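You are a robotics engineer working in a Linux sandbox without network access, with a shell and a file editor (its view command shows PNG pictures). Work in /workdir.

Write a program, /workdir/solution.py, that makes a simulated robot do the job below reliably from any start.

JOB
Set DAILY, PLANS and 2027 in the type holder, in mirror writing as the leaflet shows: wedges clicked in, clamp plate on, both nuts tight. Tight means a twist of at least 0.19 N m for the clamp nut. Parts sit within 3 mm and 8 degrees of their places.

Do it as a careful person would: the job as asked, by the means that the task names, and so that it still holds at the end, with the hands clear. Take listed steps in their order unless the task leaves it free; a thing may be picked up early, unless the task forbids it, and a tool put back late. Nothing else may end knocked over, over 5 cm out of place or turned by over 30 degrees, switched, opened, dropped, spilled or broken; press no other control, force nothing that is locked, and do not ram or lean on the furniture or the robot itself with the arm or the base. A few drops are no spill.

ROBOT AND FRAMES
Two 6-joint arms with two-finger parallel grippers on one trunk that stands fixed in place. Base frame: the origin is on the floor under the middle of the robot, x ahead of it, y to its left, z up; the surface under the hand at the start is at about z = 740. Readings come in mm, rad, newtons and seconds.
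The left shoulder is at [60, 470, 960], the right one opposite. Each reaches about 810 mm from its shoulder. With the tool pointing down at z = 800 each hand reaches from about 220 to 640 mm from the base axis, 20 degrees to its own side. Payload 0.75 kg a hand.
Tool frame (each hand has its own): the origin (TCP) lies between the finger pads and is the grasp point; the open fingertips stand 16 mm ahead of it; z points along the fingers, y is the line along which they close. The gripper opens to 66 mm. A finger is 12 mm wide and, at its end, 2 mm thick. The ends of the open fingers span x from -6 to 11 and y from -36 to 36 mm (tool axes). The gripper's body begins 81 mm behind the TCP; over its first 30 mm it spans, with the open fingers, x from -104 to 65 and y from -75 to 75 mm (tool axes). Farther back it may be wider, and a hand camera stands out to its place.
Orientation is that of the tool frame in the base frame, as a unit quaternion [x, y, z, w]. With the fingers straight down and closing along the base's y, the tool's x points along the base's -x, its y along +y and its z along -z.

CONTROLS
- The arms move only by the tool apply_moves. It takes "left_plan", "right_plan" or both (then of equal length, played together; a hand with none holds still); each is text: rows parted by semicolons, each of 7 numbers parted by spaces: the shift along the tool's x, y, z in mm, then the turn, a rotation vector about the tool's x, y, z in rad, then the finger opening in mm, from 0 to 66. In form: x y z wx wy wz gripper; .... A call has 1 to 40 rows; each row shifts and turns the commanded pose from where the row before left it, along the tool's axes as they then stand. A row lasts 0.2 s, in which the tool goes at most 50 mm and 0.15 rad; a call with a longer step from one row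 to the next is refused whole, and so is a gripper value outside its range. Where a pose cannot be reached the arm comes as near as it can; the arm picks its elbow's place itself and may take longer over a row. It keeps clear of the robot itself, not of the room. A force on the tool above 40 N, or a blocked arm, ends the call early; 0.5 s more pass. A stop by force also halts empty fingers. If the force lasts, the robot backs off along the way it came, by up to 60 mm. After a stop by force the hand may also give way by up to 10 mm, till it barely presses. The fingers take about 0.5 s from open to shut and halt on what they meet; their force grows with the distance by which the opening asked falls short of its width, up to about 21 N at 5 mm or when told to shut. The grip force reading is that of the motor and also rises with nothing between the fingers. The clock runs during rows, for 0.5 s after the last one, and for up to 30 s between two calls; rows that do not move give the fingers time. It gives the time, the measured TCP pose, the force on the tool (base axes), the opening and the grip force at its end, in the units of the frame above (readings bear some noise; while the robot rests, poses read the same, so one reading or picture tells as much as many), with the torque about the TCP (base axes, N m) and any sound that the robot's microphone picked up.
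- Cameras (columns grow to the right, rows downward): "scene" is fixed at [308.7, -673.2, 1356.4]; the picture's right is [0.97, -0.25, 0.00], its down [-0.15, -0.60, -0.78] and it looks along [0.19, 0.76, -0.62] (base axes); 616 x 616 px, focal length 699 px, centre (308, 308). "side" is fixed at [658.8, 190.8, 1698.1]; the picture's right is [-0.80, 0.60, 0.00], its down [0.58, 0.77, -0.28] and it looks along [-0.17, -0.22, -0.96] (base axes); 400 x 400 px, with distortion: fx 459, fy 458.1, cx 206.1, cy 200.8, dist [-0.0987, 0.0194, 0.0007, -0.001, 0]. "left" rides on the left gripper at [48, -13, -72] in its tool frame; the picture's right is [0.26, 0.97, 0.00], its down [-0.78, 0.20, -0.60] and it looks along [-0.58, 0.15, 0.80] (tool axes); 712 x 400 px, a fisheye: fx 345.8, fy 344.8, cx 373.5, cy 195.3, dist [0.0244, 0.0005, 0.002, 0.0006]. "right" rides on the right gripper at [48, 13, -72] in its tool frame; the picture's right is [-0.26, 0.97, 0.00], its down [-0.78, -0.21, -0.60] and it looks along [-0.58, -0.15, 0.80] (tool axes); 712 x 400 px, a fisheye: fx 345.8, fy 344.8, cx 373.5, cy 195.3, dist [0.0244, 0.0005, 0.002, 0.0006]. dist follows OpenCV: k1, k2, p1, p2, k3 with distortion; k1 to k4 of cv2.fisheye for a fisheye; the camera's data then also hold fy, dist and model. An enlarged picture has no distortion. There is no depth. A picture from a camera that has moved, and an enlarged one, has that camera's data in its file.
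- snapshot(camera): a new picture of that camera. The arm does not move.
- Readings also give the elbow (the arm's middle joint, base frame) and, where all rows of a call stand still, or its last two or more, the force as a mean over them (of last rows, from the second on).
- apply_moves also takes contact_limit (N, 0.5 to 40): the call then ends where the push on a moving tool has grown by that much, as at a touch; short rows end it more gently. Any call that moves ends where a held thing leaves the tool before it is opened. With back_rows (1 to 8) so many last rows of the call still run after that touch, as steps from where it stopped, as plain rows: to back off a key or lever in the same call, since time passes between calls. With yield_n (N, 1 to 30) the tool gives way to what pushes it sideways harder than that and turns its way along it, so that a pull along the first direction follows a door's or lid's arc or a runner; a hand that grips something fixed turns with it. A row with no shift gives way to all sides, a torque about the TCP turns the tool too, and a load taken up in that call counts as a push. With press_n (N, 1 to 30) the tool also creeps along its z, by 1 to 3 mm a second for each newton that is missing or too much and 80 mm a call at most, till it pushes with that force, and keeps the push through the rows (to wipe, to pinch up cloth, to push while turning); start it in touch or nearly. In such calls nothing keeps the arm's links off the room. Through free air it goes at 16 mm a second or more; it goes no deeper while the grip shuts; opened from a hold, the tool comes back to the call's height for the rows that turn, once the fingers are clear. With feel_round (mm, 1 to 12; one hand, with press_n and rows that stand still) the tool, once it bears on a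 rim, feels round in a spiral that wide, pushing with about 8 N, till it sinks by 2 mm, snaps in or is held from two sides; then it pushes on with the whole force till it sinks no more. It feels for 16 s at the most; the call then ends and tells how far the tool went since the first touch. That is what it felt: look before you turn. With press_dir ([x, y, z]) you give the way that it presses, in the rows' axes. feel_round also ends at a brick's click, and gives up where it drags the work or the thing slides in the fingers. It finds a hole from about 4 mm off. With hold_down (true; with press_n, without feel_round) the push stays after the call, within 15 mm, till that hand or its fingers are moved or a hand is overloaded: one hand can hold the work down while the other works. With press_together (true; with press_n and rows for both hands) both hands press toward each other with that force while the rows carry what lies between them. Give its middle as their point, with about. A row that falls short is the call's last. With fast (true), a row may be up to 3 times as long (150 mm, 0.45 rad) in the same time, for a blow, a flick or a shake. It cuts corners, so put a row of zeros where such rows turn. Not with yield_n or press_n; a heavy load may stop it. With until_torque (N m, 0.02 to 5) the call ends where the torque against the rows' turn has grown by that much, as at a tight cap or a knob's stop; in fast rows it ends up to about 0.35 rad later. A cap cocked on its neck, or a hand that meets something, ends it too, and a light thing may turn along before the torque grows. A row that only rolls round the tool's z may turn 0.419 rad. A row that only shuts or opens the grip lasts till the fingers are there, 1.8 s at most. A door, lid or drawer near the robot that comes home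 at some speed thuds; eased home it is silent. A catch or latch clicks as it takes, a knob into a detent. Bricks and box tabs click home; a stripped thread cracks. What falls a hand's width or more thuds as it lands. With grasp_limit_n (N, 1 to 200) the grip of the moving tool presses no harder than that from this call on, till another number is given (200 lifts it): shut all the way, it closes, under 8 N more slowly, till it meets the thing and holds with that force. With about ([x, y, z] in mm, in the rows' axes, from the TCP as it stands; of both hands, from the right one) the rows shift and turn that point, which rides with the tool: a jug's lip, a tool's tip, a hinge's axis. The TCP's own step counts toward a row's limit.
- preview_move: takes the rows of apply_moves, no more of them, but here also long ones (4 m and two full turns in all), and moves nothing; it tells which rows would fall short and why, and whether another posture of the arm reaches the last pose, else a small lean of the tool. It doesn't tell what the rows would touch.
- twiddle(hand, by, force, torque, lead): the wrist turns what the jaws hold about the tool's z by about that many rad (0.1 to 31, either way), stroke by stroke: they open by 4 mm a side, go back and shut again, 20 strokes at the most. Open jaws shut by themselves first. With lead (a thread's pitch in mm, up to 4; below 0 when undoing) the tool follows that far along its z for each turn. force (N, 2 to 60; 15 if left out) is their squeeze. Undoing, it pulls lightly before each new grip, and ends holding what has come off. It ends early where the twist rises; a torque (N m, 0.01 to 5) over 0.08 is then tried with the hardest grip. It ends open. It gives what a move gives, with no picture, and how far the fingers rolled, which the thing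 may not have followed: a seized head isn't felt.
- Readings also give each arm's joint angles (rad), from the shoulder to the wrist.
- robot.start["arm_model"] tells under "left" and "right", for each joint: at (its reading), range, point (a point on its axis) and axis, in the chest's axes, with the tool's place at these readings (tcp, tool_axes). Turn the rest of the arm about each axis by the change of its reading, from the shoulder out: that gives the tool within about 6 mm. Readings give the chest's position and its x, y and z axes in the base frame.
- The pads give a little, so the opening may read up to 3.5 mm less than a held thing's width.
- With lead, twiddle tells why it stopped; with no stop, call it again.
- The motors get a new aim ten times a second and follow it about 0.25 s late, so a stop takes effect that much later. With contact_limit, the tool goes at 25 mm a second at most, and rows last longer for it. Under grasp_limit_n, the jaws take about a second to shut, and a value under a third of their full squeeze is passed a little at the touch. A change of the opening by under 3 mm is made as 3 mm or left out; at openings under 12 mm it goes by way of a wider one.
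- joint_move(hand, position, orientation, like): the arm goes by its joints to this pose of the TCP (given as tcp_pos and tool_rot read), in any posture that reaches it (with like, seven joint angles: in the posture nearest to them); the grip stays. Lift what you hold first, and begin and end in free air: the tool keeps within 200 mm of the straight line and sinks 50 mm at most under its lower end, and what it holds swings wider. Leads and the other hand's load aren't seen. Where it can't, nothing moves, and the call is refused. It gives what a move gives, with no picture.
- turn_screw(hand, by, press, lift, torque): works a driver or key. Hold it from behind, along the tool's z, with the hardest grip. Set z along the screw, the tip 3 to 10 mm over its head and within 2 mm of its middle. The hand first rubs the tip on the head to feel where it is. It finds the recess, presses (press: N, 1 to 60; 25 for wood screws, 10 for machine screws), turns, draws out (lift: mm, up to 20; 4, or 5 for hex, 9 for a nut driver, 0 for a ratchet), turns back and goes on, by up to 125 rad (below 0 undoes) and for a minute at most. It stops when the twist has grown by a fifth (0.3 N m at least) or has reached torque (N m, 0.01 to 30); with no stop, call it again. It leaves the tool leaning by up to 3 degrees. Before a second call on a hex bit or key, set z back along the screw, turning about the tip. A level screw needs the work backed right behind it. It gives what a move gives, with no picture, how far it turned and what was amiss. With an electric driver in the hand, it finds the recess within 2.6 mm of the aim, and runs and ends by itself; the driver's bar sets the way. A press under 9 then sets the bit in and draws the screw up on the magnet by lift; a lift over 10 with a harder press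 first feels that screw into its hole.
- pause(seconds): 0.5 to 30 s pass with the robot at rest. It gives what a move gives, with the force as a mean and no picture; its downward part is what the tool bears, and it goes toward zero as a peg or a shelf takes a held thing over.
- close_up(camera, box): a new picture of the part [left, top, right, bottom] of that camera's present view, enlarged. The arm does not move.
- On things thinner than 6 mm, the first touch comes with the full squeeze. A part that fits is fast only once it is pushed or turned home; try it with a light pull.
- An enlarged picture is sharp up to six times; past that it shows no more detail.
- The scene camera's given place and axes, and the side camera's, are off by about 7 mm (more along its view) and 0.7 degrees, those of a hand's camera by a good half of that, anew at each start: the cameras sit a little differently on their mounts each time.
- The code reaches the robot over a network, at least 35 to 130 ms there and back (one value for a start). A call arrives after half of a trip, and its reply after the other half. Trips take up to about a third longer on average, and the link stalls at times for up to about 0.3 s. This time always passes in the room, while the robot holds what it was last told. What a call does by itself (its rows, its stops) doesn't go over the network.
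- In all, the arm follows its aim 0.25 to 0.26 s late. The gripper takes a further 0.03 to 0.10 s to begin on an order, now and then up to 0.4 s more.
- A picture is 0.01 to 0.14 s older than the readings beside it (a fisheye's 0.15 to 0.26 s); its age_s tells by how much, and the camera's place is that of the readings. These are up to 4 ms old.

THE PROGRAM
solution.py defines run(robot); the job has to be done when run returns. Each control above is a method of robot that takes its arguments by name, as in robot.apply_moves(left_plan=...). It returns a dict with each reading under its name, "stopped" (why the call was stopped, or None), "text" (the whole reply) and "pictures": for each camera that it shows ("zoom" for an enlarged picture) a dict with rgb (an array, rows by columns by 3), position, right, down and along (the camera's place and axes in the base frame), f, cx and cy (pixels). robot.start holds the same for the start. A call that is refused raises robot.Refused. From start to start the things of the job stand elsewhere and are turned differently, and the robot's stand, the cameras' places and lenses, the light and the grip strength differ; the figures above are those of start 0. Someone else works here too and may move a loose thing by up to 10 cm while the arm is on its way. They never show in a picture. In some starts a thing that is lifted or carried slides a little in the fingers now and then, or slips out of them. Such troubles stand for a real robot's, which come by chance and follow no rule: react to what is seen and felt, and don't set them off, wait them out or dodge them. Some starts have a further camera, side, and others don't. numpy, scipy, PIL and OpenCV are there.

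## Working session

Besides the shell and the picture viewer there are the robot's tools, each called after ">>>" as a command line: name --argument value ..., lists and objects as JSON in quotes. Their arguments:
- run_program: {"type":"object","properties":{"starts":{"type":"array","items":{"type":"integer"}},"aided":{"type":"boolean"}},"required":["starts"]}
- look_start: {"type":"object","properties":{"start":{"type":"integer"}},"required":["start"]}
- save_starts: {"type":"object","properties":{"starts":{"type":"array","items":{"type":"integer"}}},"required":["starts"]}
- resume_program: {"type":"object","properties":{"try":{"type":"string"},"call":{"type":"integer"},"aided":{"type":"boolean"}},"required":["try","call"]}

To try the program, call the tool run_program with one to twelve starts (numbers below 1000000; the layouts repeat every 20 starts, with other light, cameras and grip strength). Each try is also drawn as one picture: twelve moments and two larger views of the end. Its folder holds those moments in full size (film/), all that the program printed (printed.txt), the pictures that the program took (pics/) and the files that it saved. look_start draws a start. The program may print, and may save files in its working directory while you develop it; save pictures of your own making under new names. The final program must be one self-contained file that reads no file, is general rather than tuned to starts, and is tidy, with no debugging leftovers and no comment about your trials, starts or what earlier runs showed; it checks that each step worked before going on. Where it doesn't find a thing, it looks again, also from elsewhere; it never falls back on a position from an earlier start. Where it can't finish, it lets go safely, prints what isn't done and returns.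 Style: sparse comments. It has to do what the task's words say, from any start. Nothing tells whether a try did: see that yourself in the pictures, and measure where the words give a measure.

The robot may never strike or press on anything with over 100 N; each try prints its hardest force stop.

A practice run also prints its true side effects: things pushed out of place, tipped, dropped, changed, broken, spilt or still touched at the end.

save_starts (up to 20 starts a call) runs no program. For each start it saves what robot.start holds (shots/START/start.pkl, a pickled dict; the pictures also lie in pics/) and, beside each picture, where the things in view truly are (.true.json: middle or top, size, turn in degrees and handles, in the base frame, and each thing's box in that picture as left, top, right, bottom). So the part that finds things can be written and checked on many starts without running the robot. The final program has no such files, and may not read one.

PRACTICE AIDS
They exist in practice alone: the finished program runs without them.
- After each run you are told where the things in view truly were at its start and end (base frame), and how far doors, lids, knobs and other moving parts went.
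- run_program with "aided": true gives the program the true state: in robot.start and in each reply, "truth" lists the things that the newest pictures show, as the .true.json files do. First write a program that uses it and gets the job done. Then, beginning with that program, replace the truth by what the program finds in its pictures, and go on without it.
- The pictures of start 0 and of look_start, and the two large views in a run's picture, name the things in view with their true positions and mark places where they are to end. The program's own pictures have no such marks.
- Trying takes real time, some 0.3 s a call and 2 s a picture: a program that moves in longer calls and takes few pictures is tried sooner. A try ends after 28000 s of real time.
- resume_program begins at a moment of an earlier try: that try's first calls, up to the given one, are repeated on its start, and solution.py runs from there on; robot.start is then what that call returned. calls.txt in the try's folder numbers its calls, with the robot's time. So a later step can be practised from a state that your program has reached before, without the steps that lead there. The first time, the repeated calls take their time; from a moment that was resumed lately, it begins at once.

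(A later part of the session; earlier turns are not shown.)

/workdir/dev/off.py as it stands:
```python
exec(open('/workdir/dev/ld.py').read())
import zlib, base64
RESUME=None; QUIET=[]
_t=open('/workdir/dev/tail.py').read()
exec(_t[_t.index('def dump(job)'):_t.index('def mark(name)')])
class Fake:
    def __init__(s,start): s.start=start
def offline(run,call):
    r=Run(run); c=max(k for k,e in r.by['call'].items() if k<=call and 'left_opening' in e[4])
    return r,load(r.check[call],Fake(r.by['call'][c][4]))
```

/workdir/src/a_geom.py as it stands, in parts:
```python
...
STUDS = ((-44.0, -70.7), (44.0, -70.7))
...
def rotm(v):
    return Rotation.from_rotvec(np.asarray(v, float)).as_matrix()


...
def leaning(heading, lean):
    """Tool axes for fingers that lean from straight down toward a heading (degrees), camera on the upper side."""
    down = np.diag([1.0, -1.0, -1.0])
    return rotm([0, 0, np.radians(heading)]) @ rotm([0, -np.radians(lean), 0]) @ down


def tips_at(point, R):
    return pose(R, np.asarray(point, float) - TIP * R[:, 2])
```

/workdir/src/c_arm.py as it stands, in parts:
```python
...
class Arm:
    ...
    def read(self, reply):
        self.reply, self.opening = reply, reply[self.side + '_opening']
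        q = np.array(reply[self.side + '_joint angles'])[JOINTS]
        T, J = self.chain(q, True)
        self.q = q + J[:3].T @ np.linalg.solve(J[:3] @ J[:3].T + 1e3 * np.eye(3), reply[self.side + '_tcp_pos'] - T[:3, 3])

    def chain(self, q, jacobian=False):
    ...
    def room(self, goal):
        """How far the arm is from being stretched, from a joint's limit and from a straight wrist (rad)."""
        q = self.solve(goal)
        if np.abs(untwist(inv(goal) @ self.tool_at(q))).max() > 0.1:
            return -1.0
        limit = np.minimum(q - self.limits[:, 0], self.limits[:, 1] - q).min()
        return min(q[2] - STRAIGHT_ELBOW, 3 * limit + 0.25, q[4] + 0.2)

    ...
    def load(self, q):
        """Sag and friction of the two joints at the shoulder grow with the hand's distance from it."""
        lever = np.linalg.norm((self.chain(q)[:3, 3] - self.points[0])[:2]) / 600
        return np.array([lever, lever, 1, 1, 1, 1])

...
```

>>> resume_program --try "017_start0" --call 194

```text
start 0: the program ran to its end; ended at 391 s after 41 calls; force stops 0; side effects: none; picture: runs/018_start0/film.png
truly, at the start (base frame, mm): type holder middle [485.0, 0.0, 769.0], turned -90.0 degrees; letter y block middle [440.0, -208.0, 764.0], turned -90.0 degrees; letter l block middle [440.0, 266.0, 764.0], turned -90.0 degrees; letter i block middle [505.0, -324.0, 764.0], turned -90.0 degrees; letter a block middle [505.0, 150.0, 764.0], turned -90.0 degrees; letter d block middle [440.0, -324.0, 764.0], turned -90.0 degrees; letter s block middle [440.0, 150.0, 764.0], turned -90.0 degrees; letter n block middle [505.0, -208.0, 764.0], turned -90.0 degrees; letter a block middle [505.0, 266.0, 764.0], turned -90.0 degrees; letter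 l block middle [440.0, -150.0, 764.0], turned -90.0 degrees; letter p block middle [440.0, 324.0, 764.0], turned -90.0 degrees; figure seven block middle [505.0, -266.0, 764.0], turned -90.0 degrees; figure two block middle [505.0, 208.0, 764.0], turned -90.0 degrees; figure zero block middle [440.0, -266.0, 764.0], turned -90.0 degrees; figure two block middle [440.0, 208.0, 764.0], turned -90.0 degrees; clamp plate middle [606.0, 220.0, 757.0], turned 0.0 degrees
truly, at the end (base frame, mm): type holder middle [485.0, 2.0, 769.0], turned -91.0 degrees; letter y block middle [440.0, -208.0, 764.0], turned -90.0 degrees; letter l block middle [440.0, 266.0, 764.0], turned -90.0 degrees; letter i block middle [505.0, -324.0, 764.0], turned -90.0 degrees; letter a block middle [505.0, 150.0, 764.0], turned -90.0 degrees; letter d block middle [440.0, -324.0, 764.0], turned -90.0 degrees; letter s block middle [440.0, 150.0, 764.0], turned -90.0 degrees; letter n block middle [505.0, -208.0, 764.0], turned -90.0 degrees; letter a block middle [505.0, 266.0, 764.0], turned -90.0 degrees; letter l block middle [440.0, -150.0, 764.0], turned -90.0 degrees; letter p block middle [440.0, 324.0, 764.0], turned -90.0 degrees; figure seven block middle [505.0, -266.0, 764.0], turned -90.0 degrees; figure two block middle [505.0, 208.0, 764.0], turned -90.0 degrees; figure zero block middle [440.0, -266.0, 764.0], turned -90.0 degrees; figure two block middle [440.0, 208.0, 764.0], turned -90.0 degrees; clamp plate middle [484.0, -55.0, 785.0], turned -91.0 degrees
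calls 235 real 133 cpu 2
```

```bash
cd /workdir && grep -v ' mv \| look \| reg \| grip \|settled' runs/018_start0/log.txt | cut -c1-300 | sed 's/\.0 / /g; s/  */ /g'
```

```text
 195 fit nut [-43.5 -67.9 33.2] [-0.3 -0.7 0.0] moved [ 0.5 -0 0.0] 0.89
 197 shut lead [ 4 -45 8 -1 -8 2.0] roll -0.977 tip [-43.9 -67.2 35.7] [10.3, 11.3, 0.6] [-0.15, 0.1, 0.03] 21.60
 198 turned lead [ 7 -38 -7 2 1 9.0] roll 1.415 tip [-44.4 -69.6 35.2] [-2.8, -4.0, -1.6] [0.15, -0.13, 0.12] 21.30
 200 back lead [ 5 -37 -2 -1 -6 -13.0] roll -0.962 tip [-44.6 -68.6 37.2] [-0.8, -0.7, -2.1] [-0.06, -0.01, -0.03] 34.30
 201 fit nut [-45.1 -67 33.2] [ 0.5 -0.9 -0.0] moved [ 0.3 0.2 -0.0] 0.95
 204 shut lead [ 2 -16 -1 -0 -5 2.0] roll -0.967 tip [-45 -66.5 36.8] [-4.6, -4.8, 2.7] [0.1, -0.17, 0.0] 21.60
 205 turned lead [ 7 -18 1 2 -9 8.0] roll 1.426 tip [-43.1 -69.5 36.1] [-3.1, -5.0, 3.4] [0.19, -0.05, 0.1] 21.60
 207 back lead [ 6 -19 0 -0 -6 -10.0] roll -0.955 tip [-43.5 -68.2 35.3] [-0.4, -1.5, 1.1] [-0.04, 0.04, -0.02] 33.50
 208 fit nut [-44.3 -66.8 32.2] [-0 -0.9 -0.0] moved [ 0.4 0.4 -1.0] 0.95
 211 shut lead [ 8 -24 0 -3 -2 3.0] roll -0.951 tip [-44.2 -65.9 34.8] [4.9, 5.0, 1.8] [-0.03, 0.0, -0.1] 21.60
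 212 turned lead [ 12 -23 -3 5 -3 9.0] roll 1.442 tip [-43 -69.6 34.7] [5.2, 1.7, 2.4] [0.09, -0.03, 0.08] 21.60
 214 back lead [ 4 -22 -4 -1 3 -9.0] roll -0.939 tip [-45.5 -64.5 34.8] [3.4, 2.7, 0.6] [-0.01, 0.07, -0.05] 33.50
 215 fit nut [-43.5 -65.8 31.8] [ 0.2 -0.4 0.0] moved [-0.2 0.7 -0.4] 0.90
 218 shut lead [ 2 -24 -4 -2 -2 2.0] roll -0.929 tip [-43.8 -65.2 34.4] [-0.7, -1.9, 0.1] [0.14, -0.06, 0.0] 21.60
 219 >> apply_moves stopped in row 12 (right hand): the torque grew by the amount asked; the commanded pose is now the measured one stopped in row 12 (right hand): the torque grew by the amount asked; the commanded pose is now the measured one
 219 turned lead [ 8 -28 2 3 -11 2.0] roll 1.374 tip [-41.9 -69.6 34.2] [4.8, 5.6, 1.6] [-0.09, 0.11, -0.33] 21.60
 219 == stopped
 220 more lead [ 8 -27 1 4 -11 30.0] roll 1.386 tip [-41.9 -69.8 34.2] [3.7, 2.3, 1.8] [-0.02, 0.17, 0.19] 21.60
 221 more lead [ 7 -27 1 8 -12 30.0] roll 1.426 tip [-41.9 -69.9 34.2] [-4.0, -6.0, 0.6] [0.04, -0.15, 0.29] 21.60
 222 more lead [ 7 -28 4 6 -15 35.0] roll 1.461 tip [-42.2 -69.9 34.3] [-6.3, -8.4, -0.3] [0.03, -0.13, 0.36] 21.60
 223 more lead [ 7 -28 3 6 -15 33.0] roll 1.503 tip [-42.2 -70 34.3] [-4.8, -5.1, 0.4] [0.11, -0.22, 0.37] 21.60
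 224 more lead [ 7 -28 3 8 -15 30.0] roll 1.546 tip [-42.1 -70.1 34.2] [1.2, -0.1, 1.8] [-0.1, 0.23, 0.31] 21.60
 225 more lead [ 7 -28 4 8 -16 35.0] roll 1.581 tip [-42.2 -70.1 34.2] [2.1, 1.2, 1.4] [-0.11, 0.21, 0.34] 21.80
 226 more lead [ 8 -28 3 6 -15 36.0] roll 1.620 tip [-42.2 -70.3 34.1] [0.3, -0.2, 2.2] [-0.01, 0.12, 0.32] 22.10
 227 more lead [ 9 -28 2 5 -16 34.0] roll 1.662 tip [-42.2 -70.6 34.1] [0.4, 0.8, 1.9] [-0.05, -0.15, 0.36] 22.40
 228 more lead [ 9 -27 1 7 -14 31.0] roll 1.705 tip [-42.2 -70.7 34.0] [4.5, 3.7, 2.7] [-0.14, 0.18, 0.25] 22.60
 229 more lead [ 9 -27 1 5 -15 34.0] roll 1.742 tip [-42.2 -70.9 34.0] [-3.9, -4.1, -0.1] [-0.03, -0.09, 0.31] 22.90
 230 more lead [ 9 -26 -1 5 -13 31.0] roll 1.785 tip [-42.2 -70.9 33.9] [5.1, 5.9, 3.4] [-0.17, 0.21, 0.29] 22.90
 231 more lead [ 9 -26 -3 7 -12 34.0] roll 1.822 tip [-42.3 -71.1 33.7] [5.8, 5.3, 2.4] [-0.11, 0.12, 0.23] 22.90
 232 more lead [ 9 -24 -6 7 -11 30.0] roll 1.866 tip [-42.6 -71.3 33.7] [-7.3, -8.0, -0.1] [0.07, -0.2, 0.29] 22.90
 233 more lead [ 9 -23 -10 7 -5 23.0] roll 1.913 tip [-42.6 -71.2 33.5] [6.6, 6.5, 2.3] [-0.08, 0.15, 0.2] 22.90
 234 open lead [ 9 -22 -10 4 -11 23.0] roll 1.913 tip [-43.8 -71.5 33.9] [-3.5, -3.0, -0.9] [0.05, -0.12, 0.01] 34.10
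 235 fit nut [-44 -71.2 31.2] [-0 -0.4 -0.0] moved [-0 -0.5 -0.5] 0.89
```

```bash
cd /workdir
cat > /tmp/t.py <<'EOF'
exec(open('/workdir/dev/off.py').read())
np.set_printoptions(precision=3)
for run,c0 in (('012',26),('017',194)):
  r,job=offline(run,c0)
  for side in ('right','left'):
    arm=getattr(job,side); A=[];B=[];Q=[]
    for c,e in r.by['follow'].items():
        if e[2]!=side: continue
        rep=r.by['call'][c][4]; q=e[3]['q']; T,J=arm.chain(q,True)
        w=np.r_[np.array(rep[side+'_contact_force'])*1e-3,rep[side+'_moment']]
        A.append(e[3]['qc']-q); B.append(J.T@w); Q.append(np.r_[arm.load(q)[0],q[1]-q[2]*0,1])
    if len(A)<30: continue
    A,B,Q=map(np.array,(A,B,Q))
    for j in range(6):
        X=np.c_[A[:,j],Q]; p=np.linalg.lstsq(X,B[:,j],rcond=None)[0]; res=B[:,j]-X@p
        X2=np.c_[B[:,j],Q]; p2=np.linalg.lstsq(X2,A[:,j],rcond=None)[0]
        print(run,side,j,len(A),'k %.1f inv %.1f'%(p[0],1/p2[0]),'res %.3f sd %.3f'%(res.std(),B[:,j].std()),'lead sd %.1f'%(A[:,j].std()*1e3))
EOF
python3 /tmp/t.py; grep -n "lead" runs/010_start0/log.txt runs/011_start0/log.txt | cut -c1-220 | tail -30
```

```text
012 right 0 158 k -54.8 inv -183.4 res 0.553 sd 0.677 lead sd 7.5
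012 right 1 158 k -65.9 inv -128.4 res 0.884 sd 1.417 lead sd 16.1
012 right 2 158 k -81.7 inv -533.9 res 1.376 sd 1.687 lead sd 7.7
012 right 3 158 k -11.4 inv -115.0 res 0.181 sd 0.236 lead sd 5.3
012 right 4 158 k -52.3 inv -1081.8 res 1.169 sd 1.291 lead sd 6.0
012 right 5 158 k -1.4 inv -23.0 res 0.037 sd 0.038 lead sd 6.7
012 left 0 106 k -43.8 inv -498.2 res 0.525 sd 0.574 lead sd 3.9
012 left 1 106 k -59.3 inv -111.5 res 0.665 sd 1.146 lead sd 14.6
012 left 2 106 k -94.6 inv -353.5 res 1.090 sd 1.380 lead sd 8.8
012 left 3 106 k -0.1 inv -7867.7 res 0.152 sd 0.198 lead sd 4.5
012 left 4 106 k 24.6 inv 1530.0 res 0.993 sd 1.103 lead sd 5.3
012 left 5 106 k -2.8 inv -22.9 res 0.042 sd 0.048 lead sd 5.7
017 right 0 36 k -22.6 inv -1871.1 res 0.335 sd 0.342 lead sd 1.7
017 right 1 36 k -43.4 inv -229.2 res 0.720 sd 1.082 lead sd 8.1
017 right 2 36 k 48.6 inv 2321.6 res 1.251 sd 1.744 lead sd 3.8
017 right 3 36 k -16.7 inv -296.6 res 0.143 sd 0.148 lead sd 2.2
017 right 4 36 k -126.4 inv -420.8 res 0.820 sd 1.258 lead sd 4.6
017 right 5 36 k -11.0 inv -13.6 res 0.028 sd 0.065 lead sd 5.5
runs/011_start0/log.txt:34:  57 j3 dn cmd    0    0    0   10    0    0 | q    1    7   13   14   -6   -3 | lead    5  -16  -13   -4    2    2
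runs/011_start0/log.txt:35:  58 j3 dn cmd    0    0    0    5    0    0 | q    1    8   13   13   -5   -3 | lead    5  -17  -13   -8    1    2
runs/011_start0/log.txt:36:  59 j3 dn cmd    0    0    0    0    0    0 | q    0    8   12    4   -5   -3 | lead    5  -17  -12   -4    1    2
runs/011_start0/log.txt:37:  60 j3 dn cmd    0    0    0   -5    0    0 | q    1    8   13    4   -7   -5 | lead    5  -17  -13   -9    3    4
runs/011_start0/log.txt:38:  61 j3 dn cmd    0    0    0  -10    0    0 | q    2    9   12   -5   -8   -8 | lead    4  -18  -12   -5    4    7
runs/011_start0/log.txt:40:  63 j3 back cmd    0    0    0    0    0    0 | q    2    9   12   -3   -7   -3 | lead    4  -18  -12    3    3    2
runs/011_start0/log.txt:41:  64 j4 up cmd    0    0    0    0   30    0 | q    2    9   11    2   14   -8 | lead    4  -18  -11   -2   12    7
runs/011_start0/log.txt:43:  66 j4 dn cmd    0    0    0    0   25    0 | q    2    9   12    2   19   -8 | lead    4  -18  -12   -2    2    7
runs/011_start0/log.txt:44:  67 j4 dn cmd    0    0    0    0   20    0 | q    2    8   12    0   17   -5 | lead    4  -18  -12    0   -1    4
runs/011_start0/log.txt:45:  68 j4 dn cmd    0    0    0    0   15    0 | q    2    9   11   -1   12   -5 | lead    3  -18  -11    1   -1    4
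runs/011_start0/log.txt:46:  69 j4 dn cmd    0    0    0    0   10    0 | q    2    9   11   -1    7   -5 | lead    3  -18  -11    1   -1    4
runs/011_start0/log.txt:47:  70 j4 dn cmd    0    0    0    0    5    0 | q    2    9   11   -1    5   -3 | lead    4  -18  -11    1   -4    2
runs/011_start0/log.txt:48:  71 j4 dn cmd    0    0    0    0    0    0 | q    2    9   10   -1    5   -1 | lead    4  -19  -10    1   -9    0
runs/011_start0/log.txt:49:  72 j4 dn cmd    0    0    0    0   -5    0 | q    1    9    9   -3   -5    0 | lead    4  -19  -10    3   -4   -1
runs/011_start0/log.txt:50:  73 j4 dn cmd    0    0    0    0  -10    0 | q    1    9   10   -3   -4   -1 | lead    4  -18  -10    3  -10    0
runs/011_start0/log.txt:52:  75 j4 back cmd    0    0    0    0    0    0 | q    1   10   10   -1   -9   -5 | lead    4  -19  -10    1    5    4
runs/011_start0/log.txt:54:  77 hover lead   -3  -13    4    6   -4   -8 tip [ -1.9 -75.2  30.8] cmd-read [2.3 0.4 6.8] [1.2, 1.2, 2.5]
runs/011_start0/log.txt:70:  78 stop lead    0    0    0    0    0    0 tip [ -0.9 -75.1  30.2] cmd-read [0.0 0.0 0.0] [-3.1, -2.1, 0.5]
runs/011_start0/log.txt:71:  79 still lead    0    1    0    3    0    0 tip [ -1.1 -75.4  30.2] cmd-read [ 0.1  0.2 -0.1] [-2.0, -1.2, 0.7]
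runs/011_start0/log.txt:72:  80 up lead    0  -18  -13   -3    4    6 tip [ -6.4 -78.0  60.5] cmd-read [ 4.6  3.0 13.7] [-0.4, -0.6, -5.3]
runs/011_start0/log.txt:74:  81 hi lead    4  -21   -5    9   -6   -7 tip [  1.0 -71.1  69.3] cmd-read [ 2.3  5.7 14.5] [-0.1, -0.9, -3.8]
runs/011_start0/log.txt:76:  82 hover lead   -4    9    4    2    3   -1 tip [  3.1 -68.6  52.4] cmd-read [-1.0 -3.3 -6.6] [1.2, 1.9, 3.3]
runs/011_start0/log.txt:78:  83 near lead   -5    8    2    1    1    1 tip [ -0.4 -71.6  36.9] cmd-read [ 0.2 -3.2 -5.2] [-3.7, -2.2, 2.4]
runs/011_start0/log.txt:101:  84 pressed lead    1  -17   14  -41   26   39 tip [  5.7 -68.0  30.1] cmd-read [-5.3 -6.7  1.9] [-9.6, -8.9, 21.3]
runs/011_start0/log.txt:104:  85 seen lead    1  -17   14  -41   26   39 tip [  8.2 -68.5  30.6] cmd-read [-5.3 -6.7  1.9] [-9.6, -8.9, 21.3]
runs/011_start0/log.txt:105:  86 still lead    1  -16   13  -41   28   39 tip [  8.3 -68.4  30.6] cmd-read [-5.4 -6.8  1.9] [-9.6, -7.8, 20.8]
runs/011_start0/log.txt:106:  87 up lead    0  -71   -9  -31   57   50 tip [  0.5 -76.0  36.3] cmd-read [ 1.3  0.6 39.9] [6.6, 4.4, -5.4]
runs/011_start0/log.txt:108:  88 hi lead    5  -72   -4  -31   54   49 tip [  1.1 -73.4  39.9] cmd-read [-1.6  2.1 38.8] [8.3, 4.7, -3.8]
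runs/011_start0/log.txt:110:  89 hover lead    5  -50    0  -26   47   44 tip [  3.6 -68.4  34.8] cmd-read [-3.8  1.4 25.7] [-3.4, -3.4, 2.3]
runs/011_start0/log.txt:113:  90 seen lead    5  -50    0  -26   47   44 tip [  3.9 -68.3  34.5] cmd-read [-3.8  1.4 25.7] [-3.4, -3.4, 2.3]
```

```bash
cd /workdir
cat > /tmp/t.py <<'EOF'
exec(open('/workdir/dev/off.py').read())
r,job=offline('012',364)
for arm in (job.right,job.left):
  print(arm.side, arm.state[:6]*1e3, arm.state[6:9])
  for x in (45,0):
    for lean in (30,33,36,39):
        print(x,lean,' '.join('%d:%.2f'%(y,arm.room(tips_at([x,y+3*arm.sign,30],leaning(90*arm.sign,lean)))) for y in (range(-20,41,10) if x else range(30,71,10) if arm.sign>0 else range(-30,1,10))))
arm=job.right
for x in (45,0,-45):
  for h in (90,70,58):
    print(x,h,' '.join('%d:%.2f'%(l,arm.room(tips_at([x,-33,28],leaning(h,l)))) for l in (0,5,10,15,18,21,24)))
for s in STUDS:
  b=np.arctan2(470+s[1],425+s[0])
  print(s,' '.join('%d:%.2f'%(l,arm.room(tips_at([*s,40],leaning(np.degrees(b),l)@rotm([0,0,np.pi/2])))) for l in range(0,10)))
EOF
python3 /tmp/t.py
```

```text
right [ -6.3  -2.8   3.3  43.7  12.2 -10.4] [478.8   5.6 748.8]
45 30 -20:0.56 -10:0.48 0:0.39 10:0.22 20:-1.00 30:-1.00 40:-1.00
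45 33 -20:0.63 -10:0.56 0:0.48 10:0.37 20:0.18 30:-1.00 40:-1.00
45 36 -20:0.68 -10:0.62 0:0.55 10:0.47 20:0.33 30:0.13 40:-1.00
45 39 -20:0.73 -10:0.67 0:0.61 10:0.53 20:0.42 30:0.27 40:0.07
0 30 30:0.59 40:0.50 50:0.40 60:0.20 70:-1.00
0 33 30:0.66 40:0.58 50:0.50 60:0.38 70:0.16
0 36 30:0.72 40:0.65 50:0.58 60:0.49 70:0.33
0 39 30:0.77 40:0.71 50:0.64 60:0.57 70:0.44
left [ -1.5  -2.5   0.4  10.9 -13.7 -43.4] [487.1   1.4 748.0]
45 30 -20:-1.00 -10:0.19 0:0.38 10:0.48 20:0.56 30:0.62 40:0.68
45 33 -20:0.16 -10:0.35 0:0.48 10:0.55 20:0.62 30:0.68 40:0.73
45 36 -20:0.30 -10:0.45 0:0.55 10:0.62 20:0.68 30:0.73 40:0.78
45 39 -20:0.40 -10:0.51 0:0.61 10:0.67 20:0.72 30:0.77 40:0.82
0 30 -30:0.59 -20:0.66 -10:0.72 0:0.78
0 33 -30:0.66 -20:0.72 -10:0.78 0:0.84
0 36 -30:0.72 -20:0.78 -10:0.83 0:0.88
0 39 -30:0.77 -20:0.83 -10:0.88 0:0.92
45 90 0:-1.00 5:-1.00 10:-1.00 15:0.09 18:0.32 21:0.44 24:0.53
45 70 0:-1.00 5:-1.00 10:-1.00 15:0.41 18:0.55 21:0.65 24:0.74
45 58 0:-1.00 5:-1.00 10:-1.00 15:0.48 18:0.61 21:0.71 24:0.80
0 90 0:-1.00 5:0.34 10:0.54 15:0.68 18:0.75 21:0.81 24:0.87
0 70 0:-1.00 5:0.40 10:0.62 15:0.78 18:0.86 21:0.94 24:0.92
0 58 0:-1.00 5:0.42 10:0.65 15:0.73 18:0.80 21:0.88 24:0.85
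-45 90 0:0.58 5:0.72 10:0.84 15:0.95 18:1.00 21:1.03 24:0.98
-45 70 0:0.57 5:0.75 10:0.90 15:1.02 18:0.97 21:0.89 24:0.81
-45 58 0:0.41 5:0.44 10:0.48 15:0.55 18:0.60 21:0.67 24:0.75
(-44.0, -70.7) 0:0.83 1:0.86 2:0.89 3:0.91 4:0.94 5:0.97 6:1.00 7:1.02 8:1.05 9:1.07
(44.0, -70.7) 0:-1.00 1:-1.00 2:-1.00 3:-1.00 4:0.21 5:0.30 6:0.38 7:0.44 8:0.49 9:0.54
```

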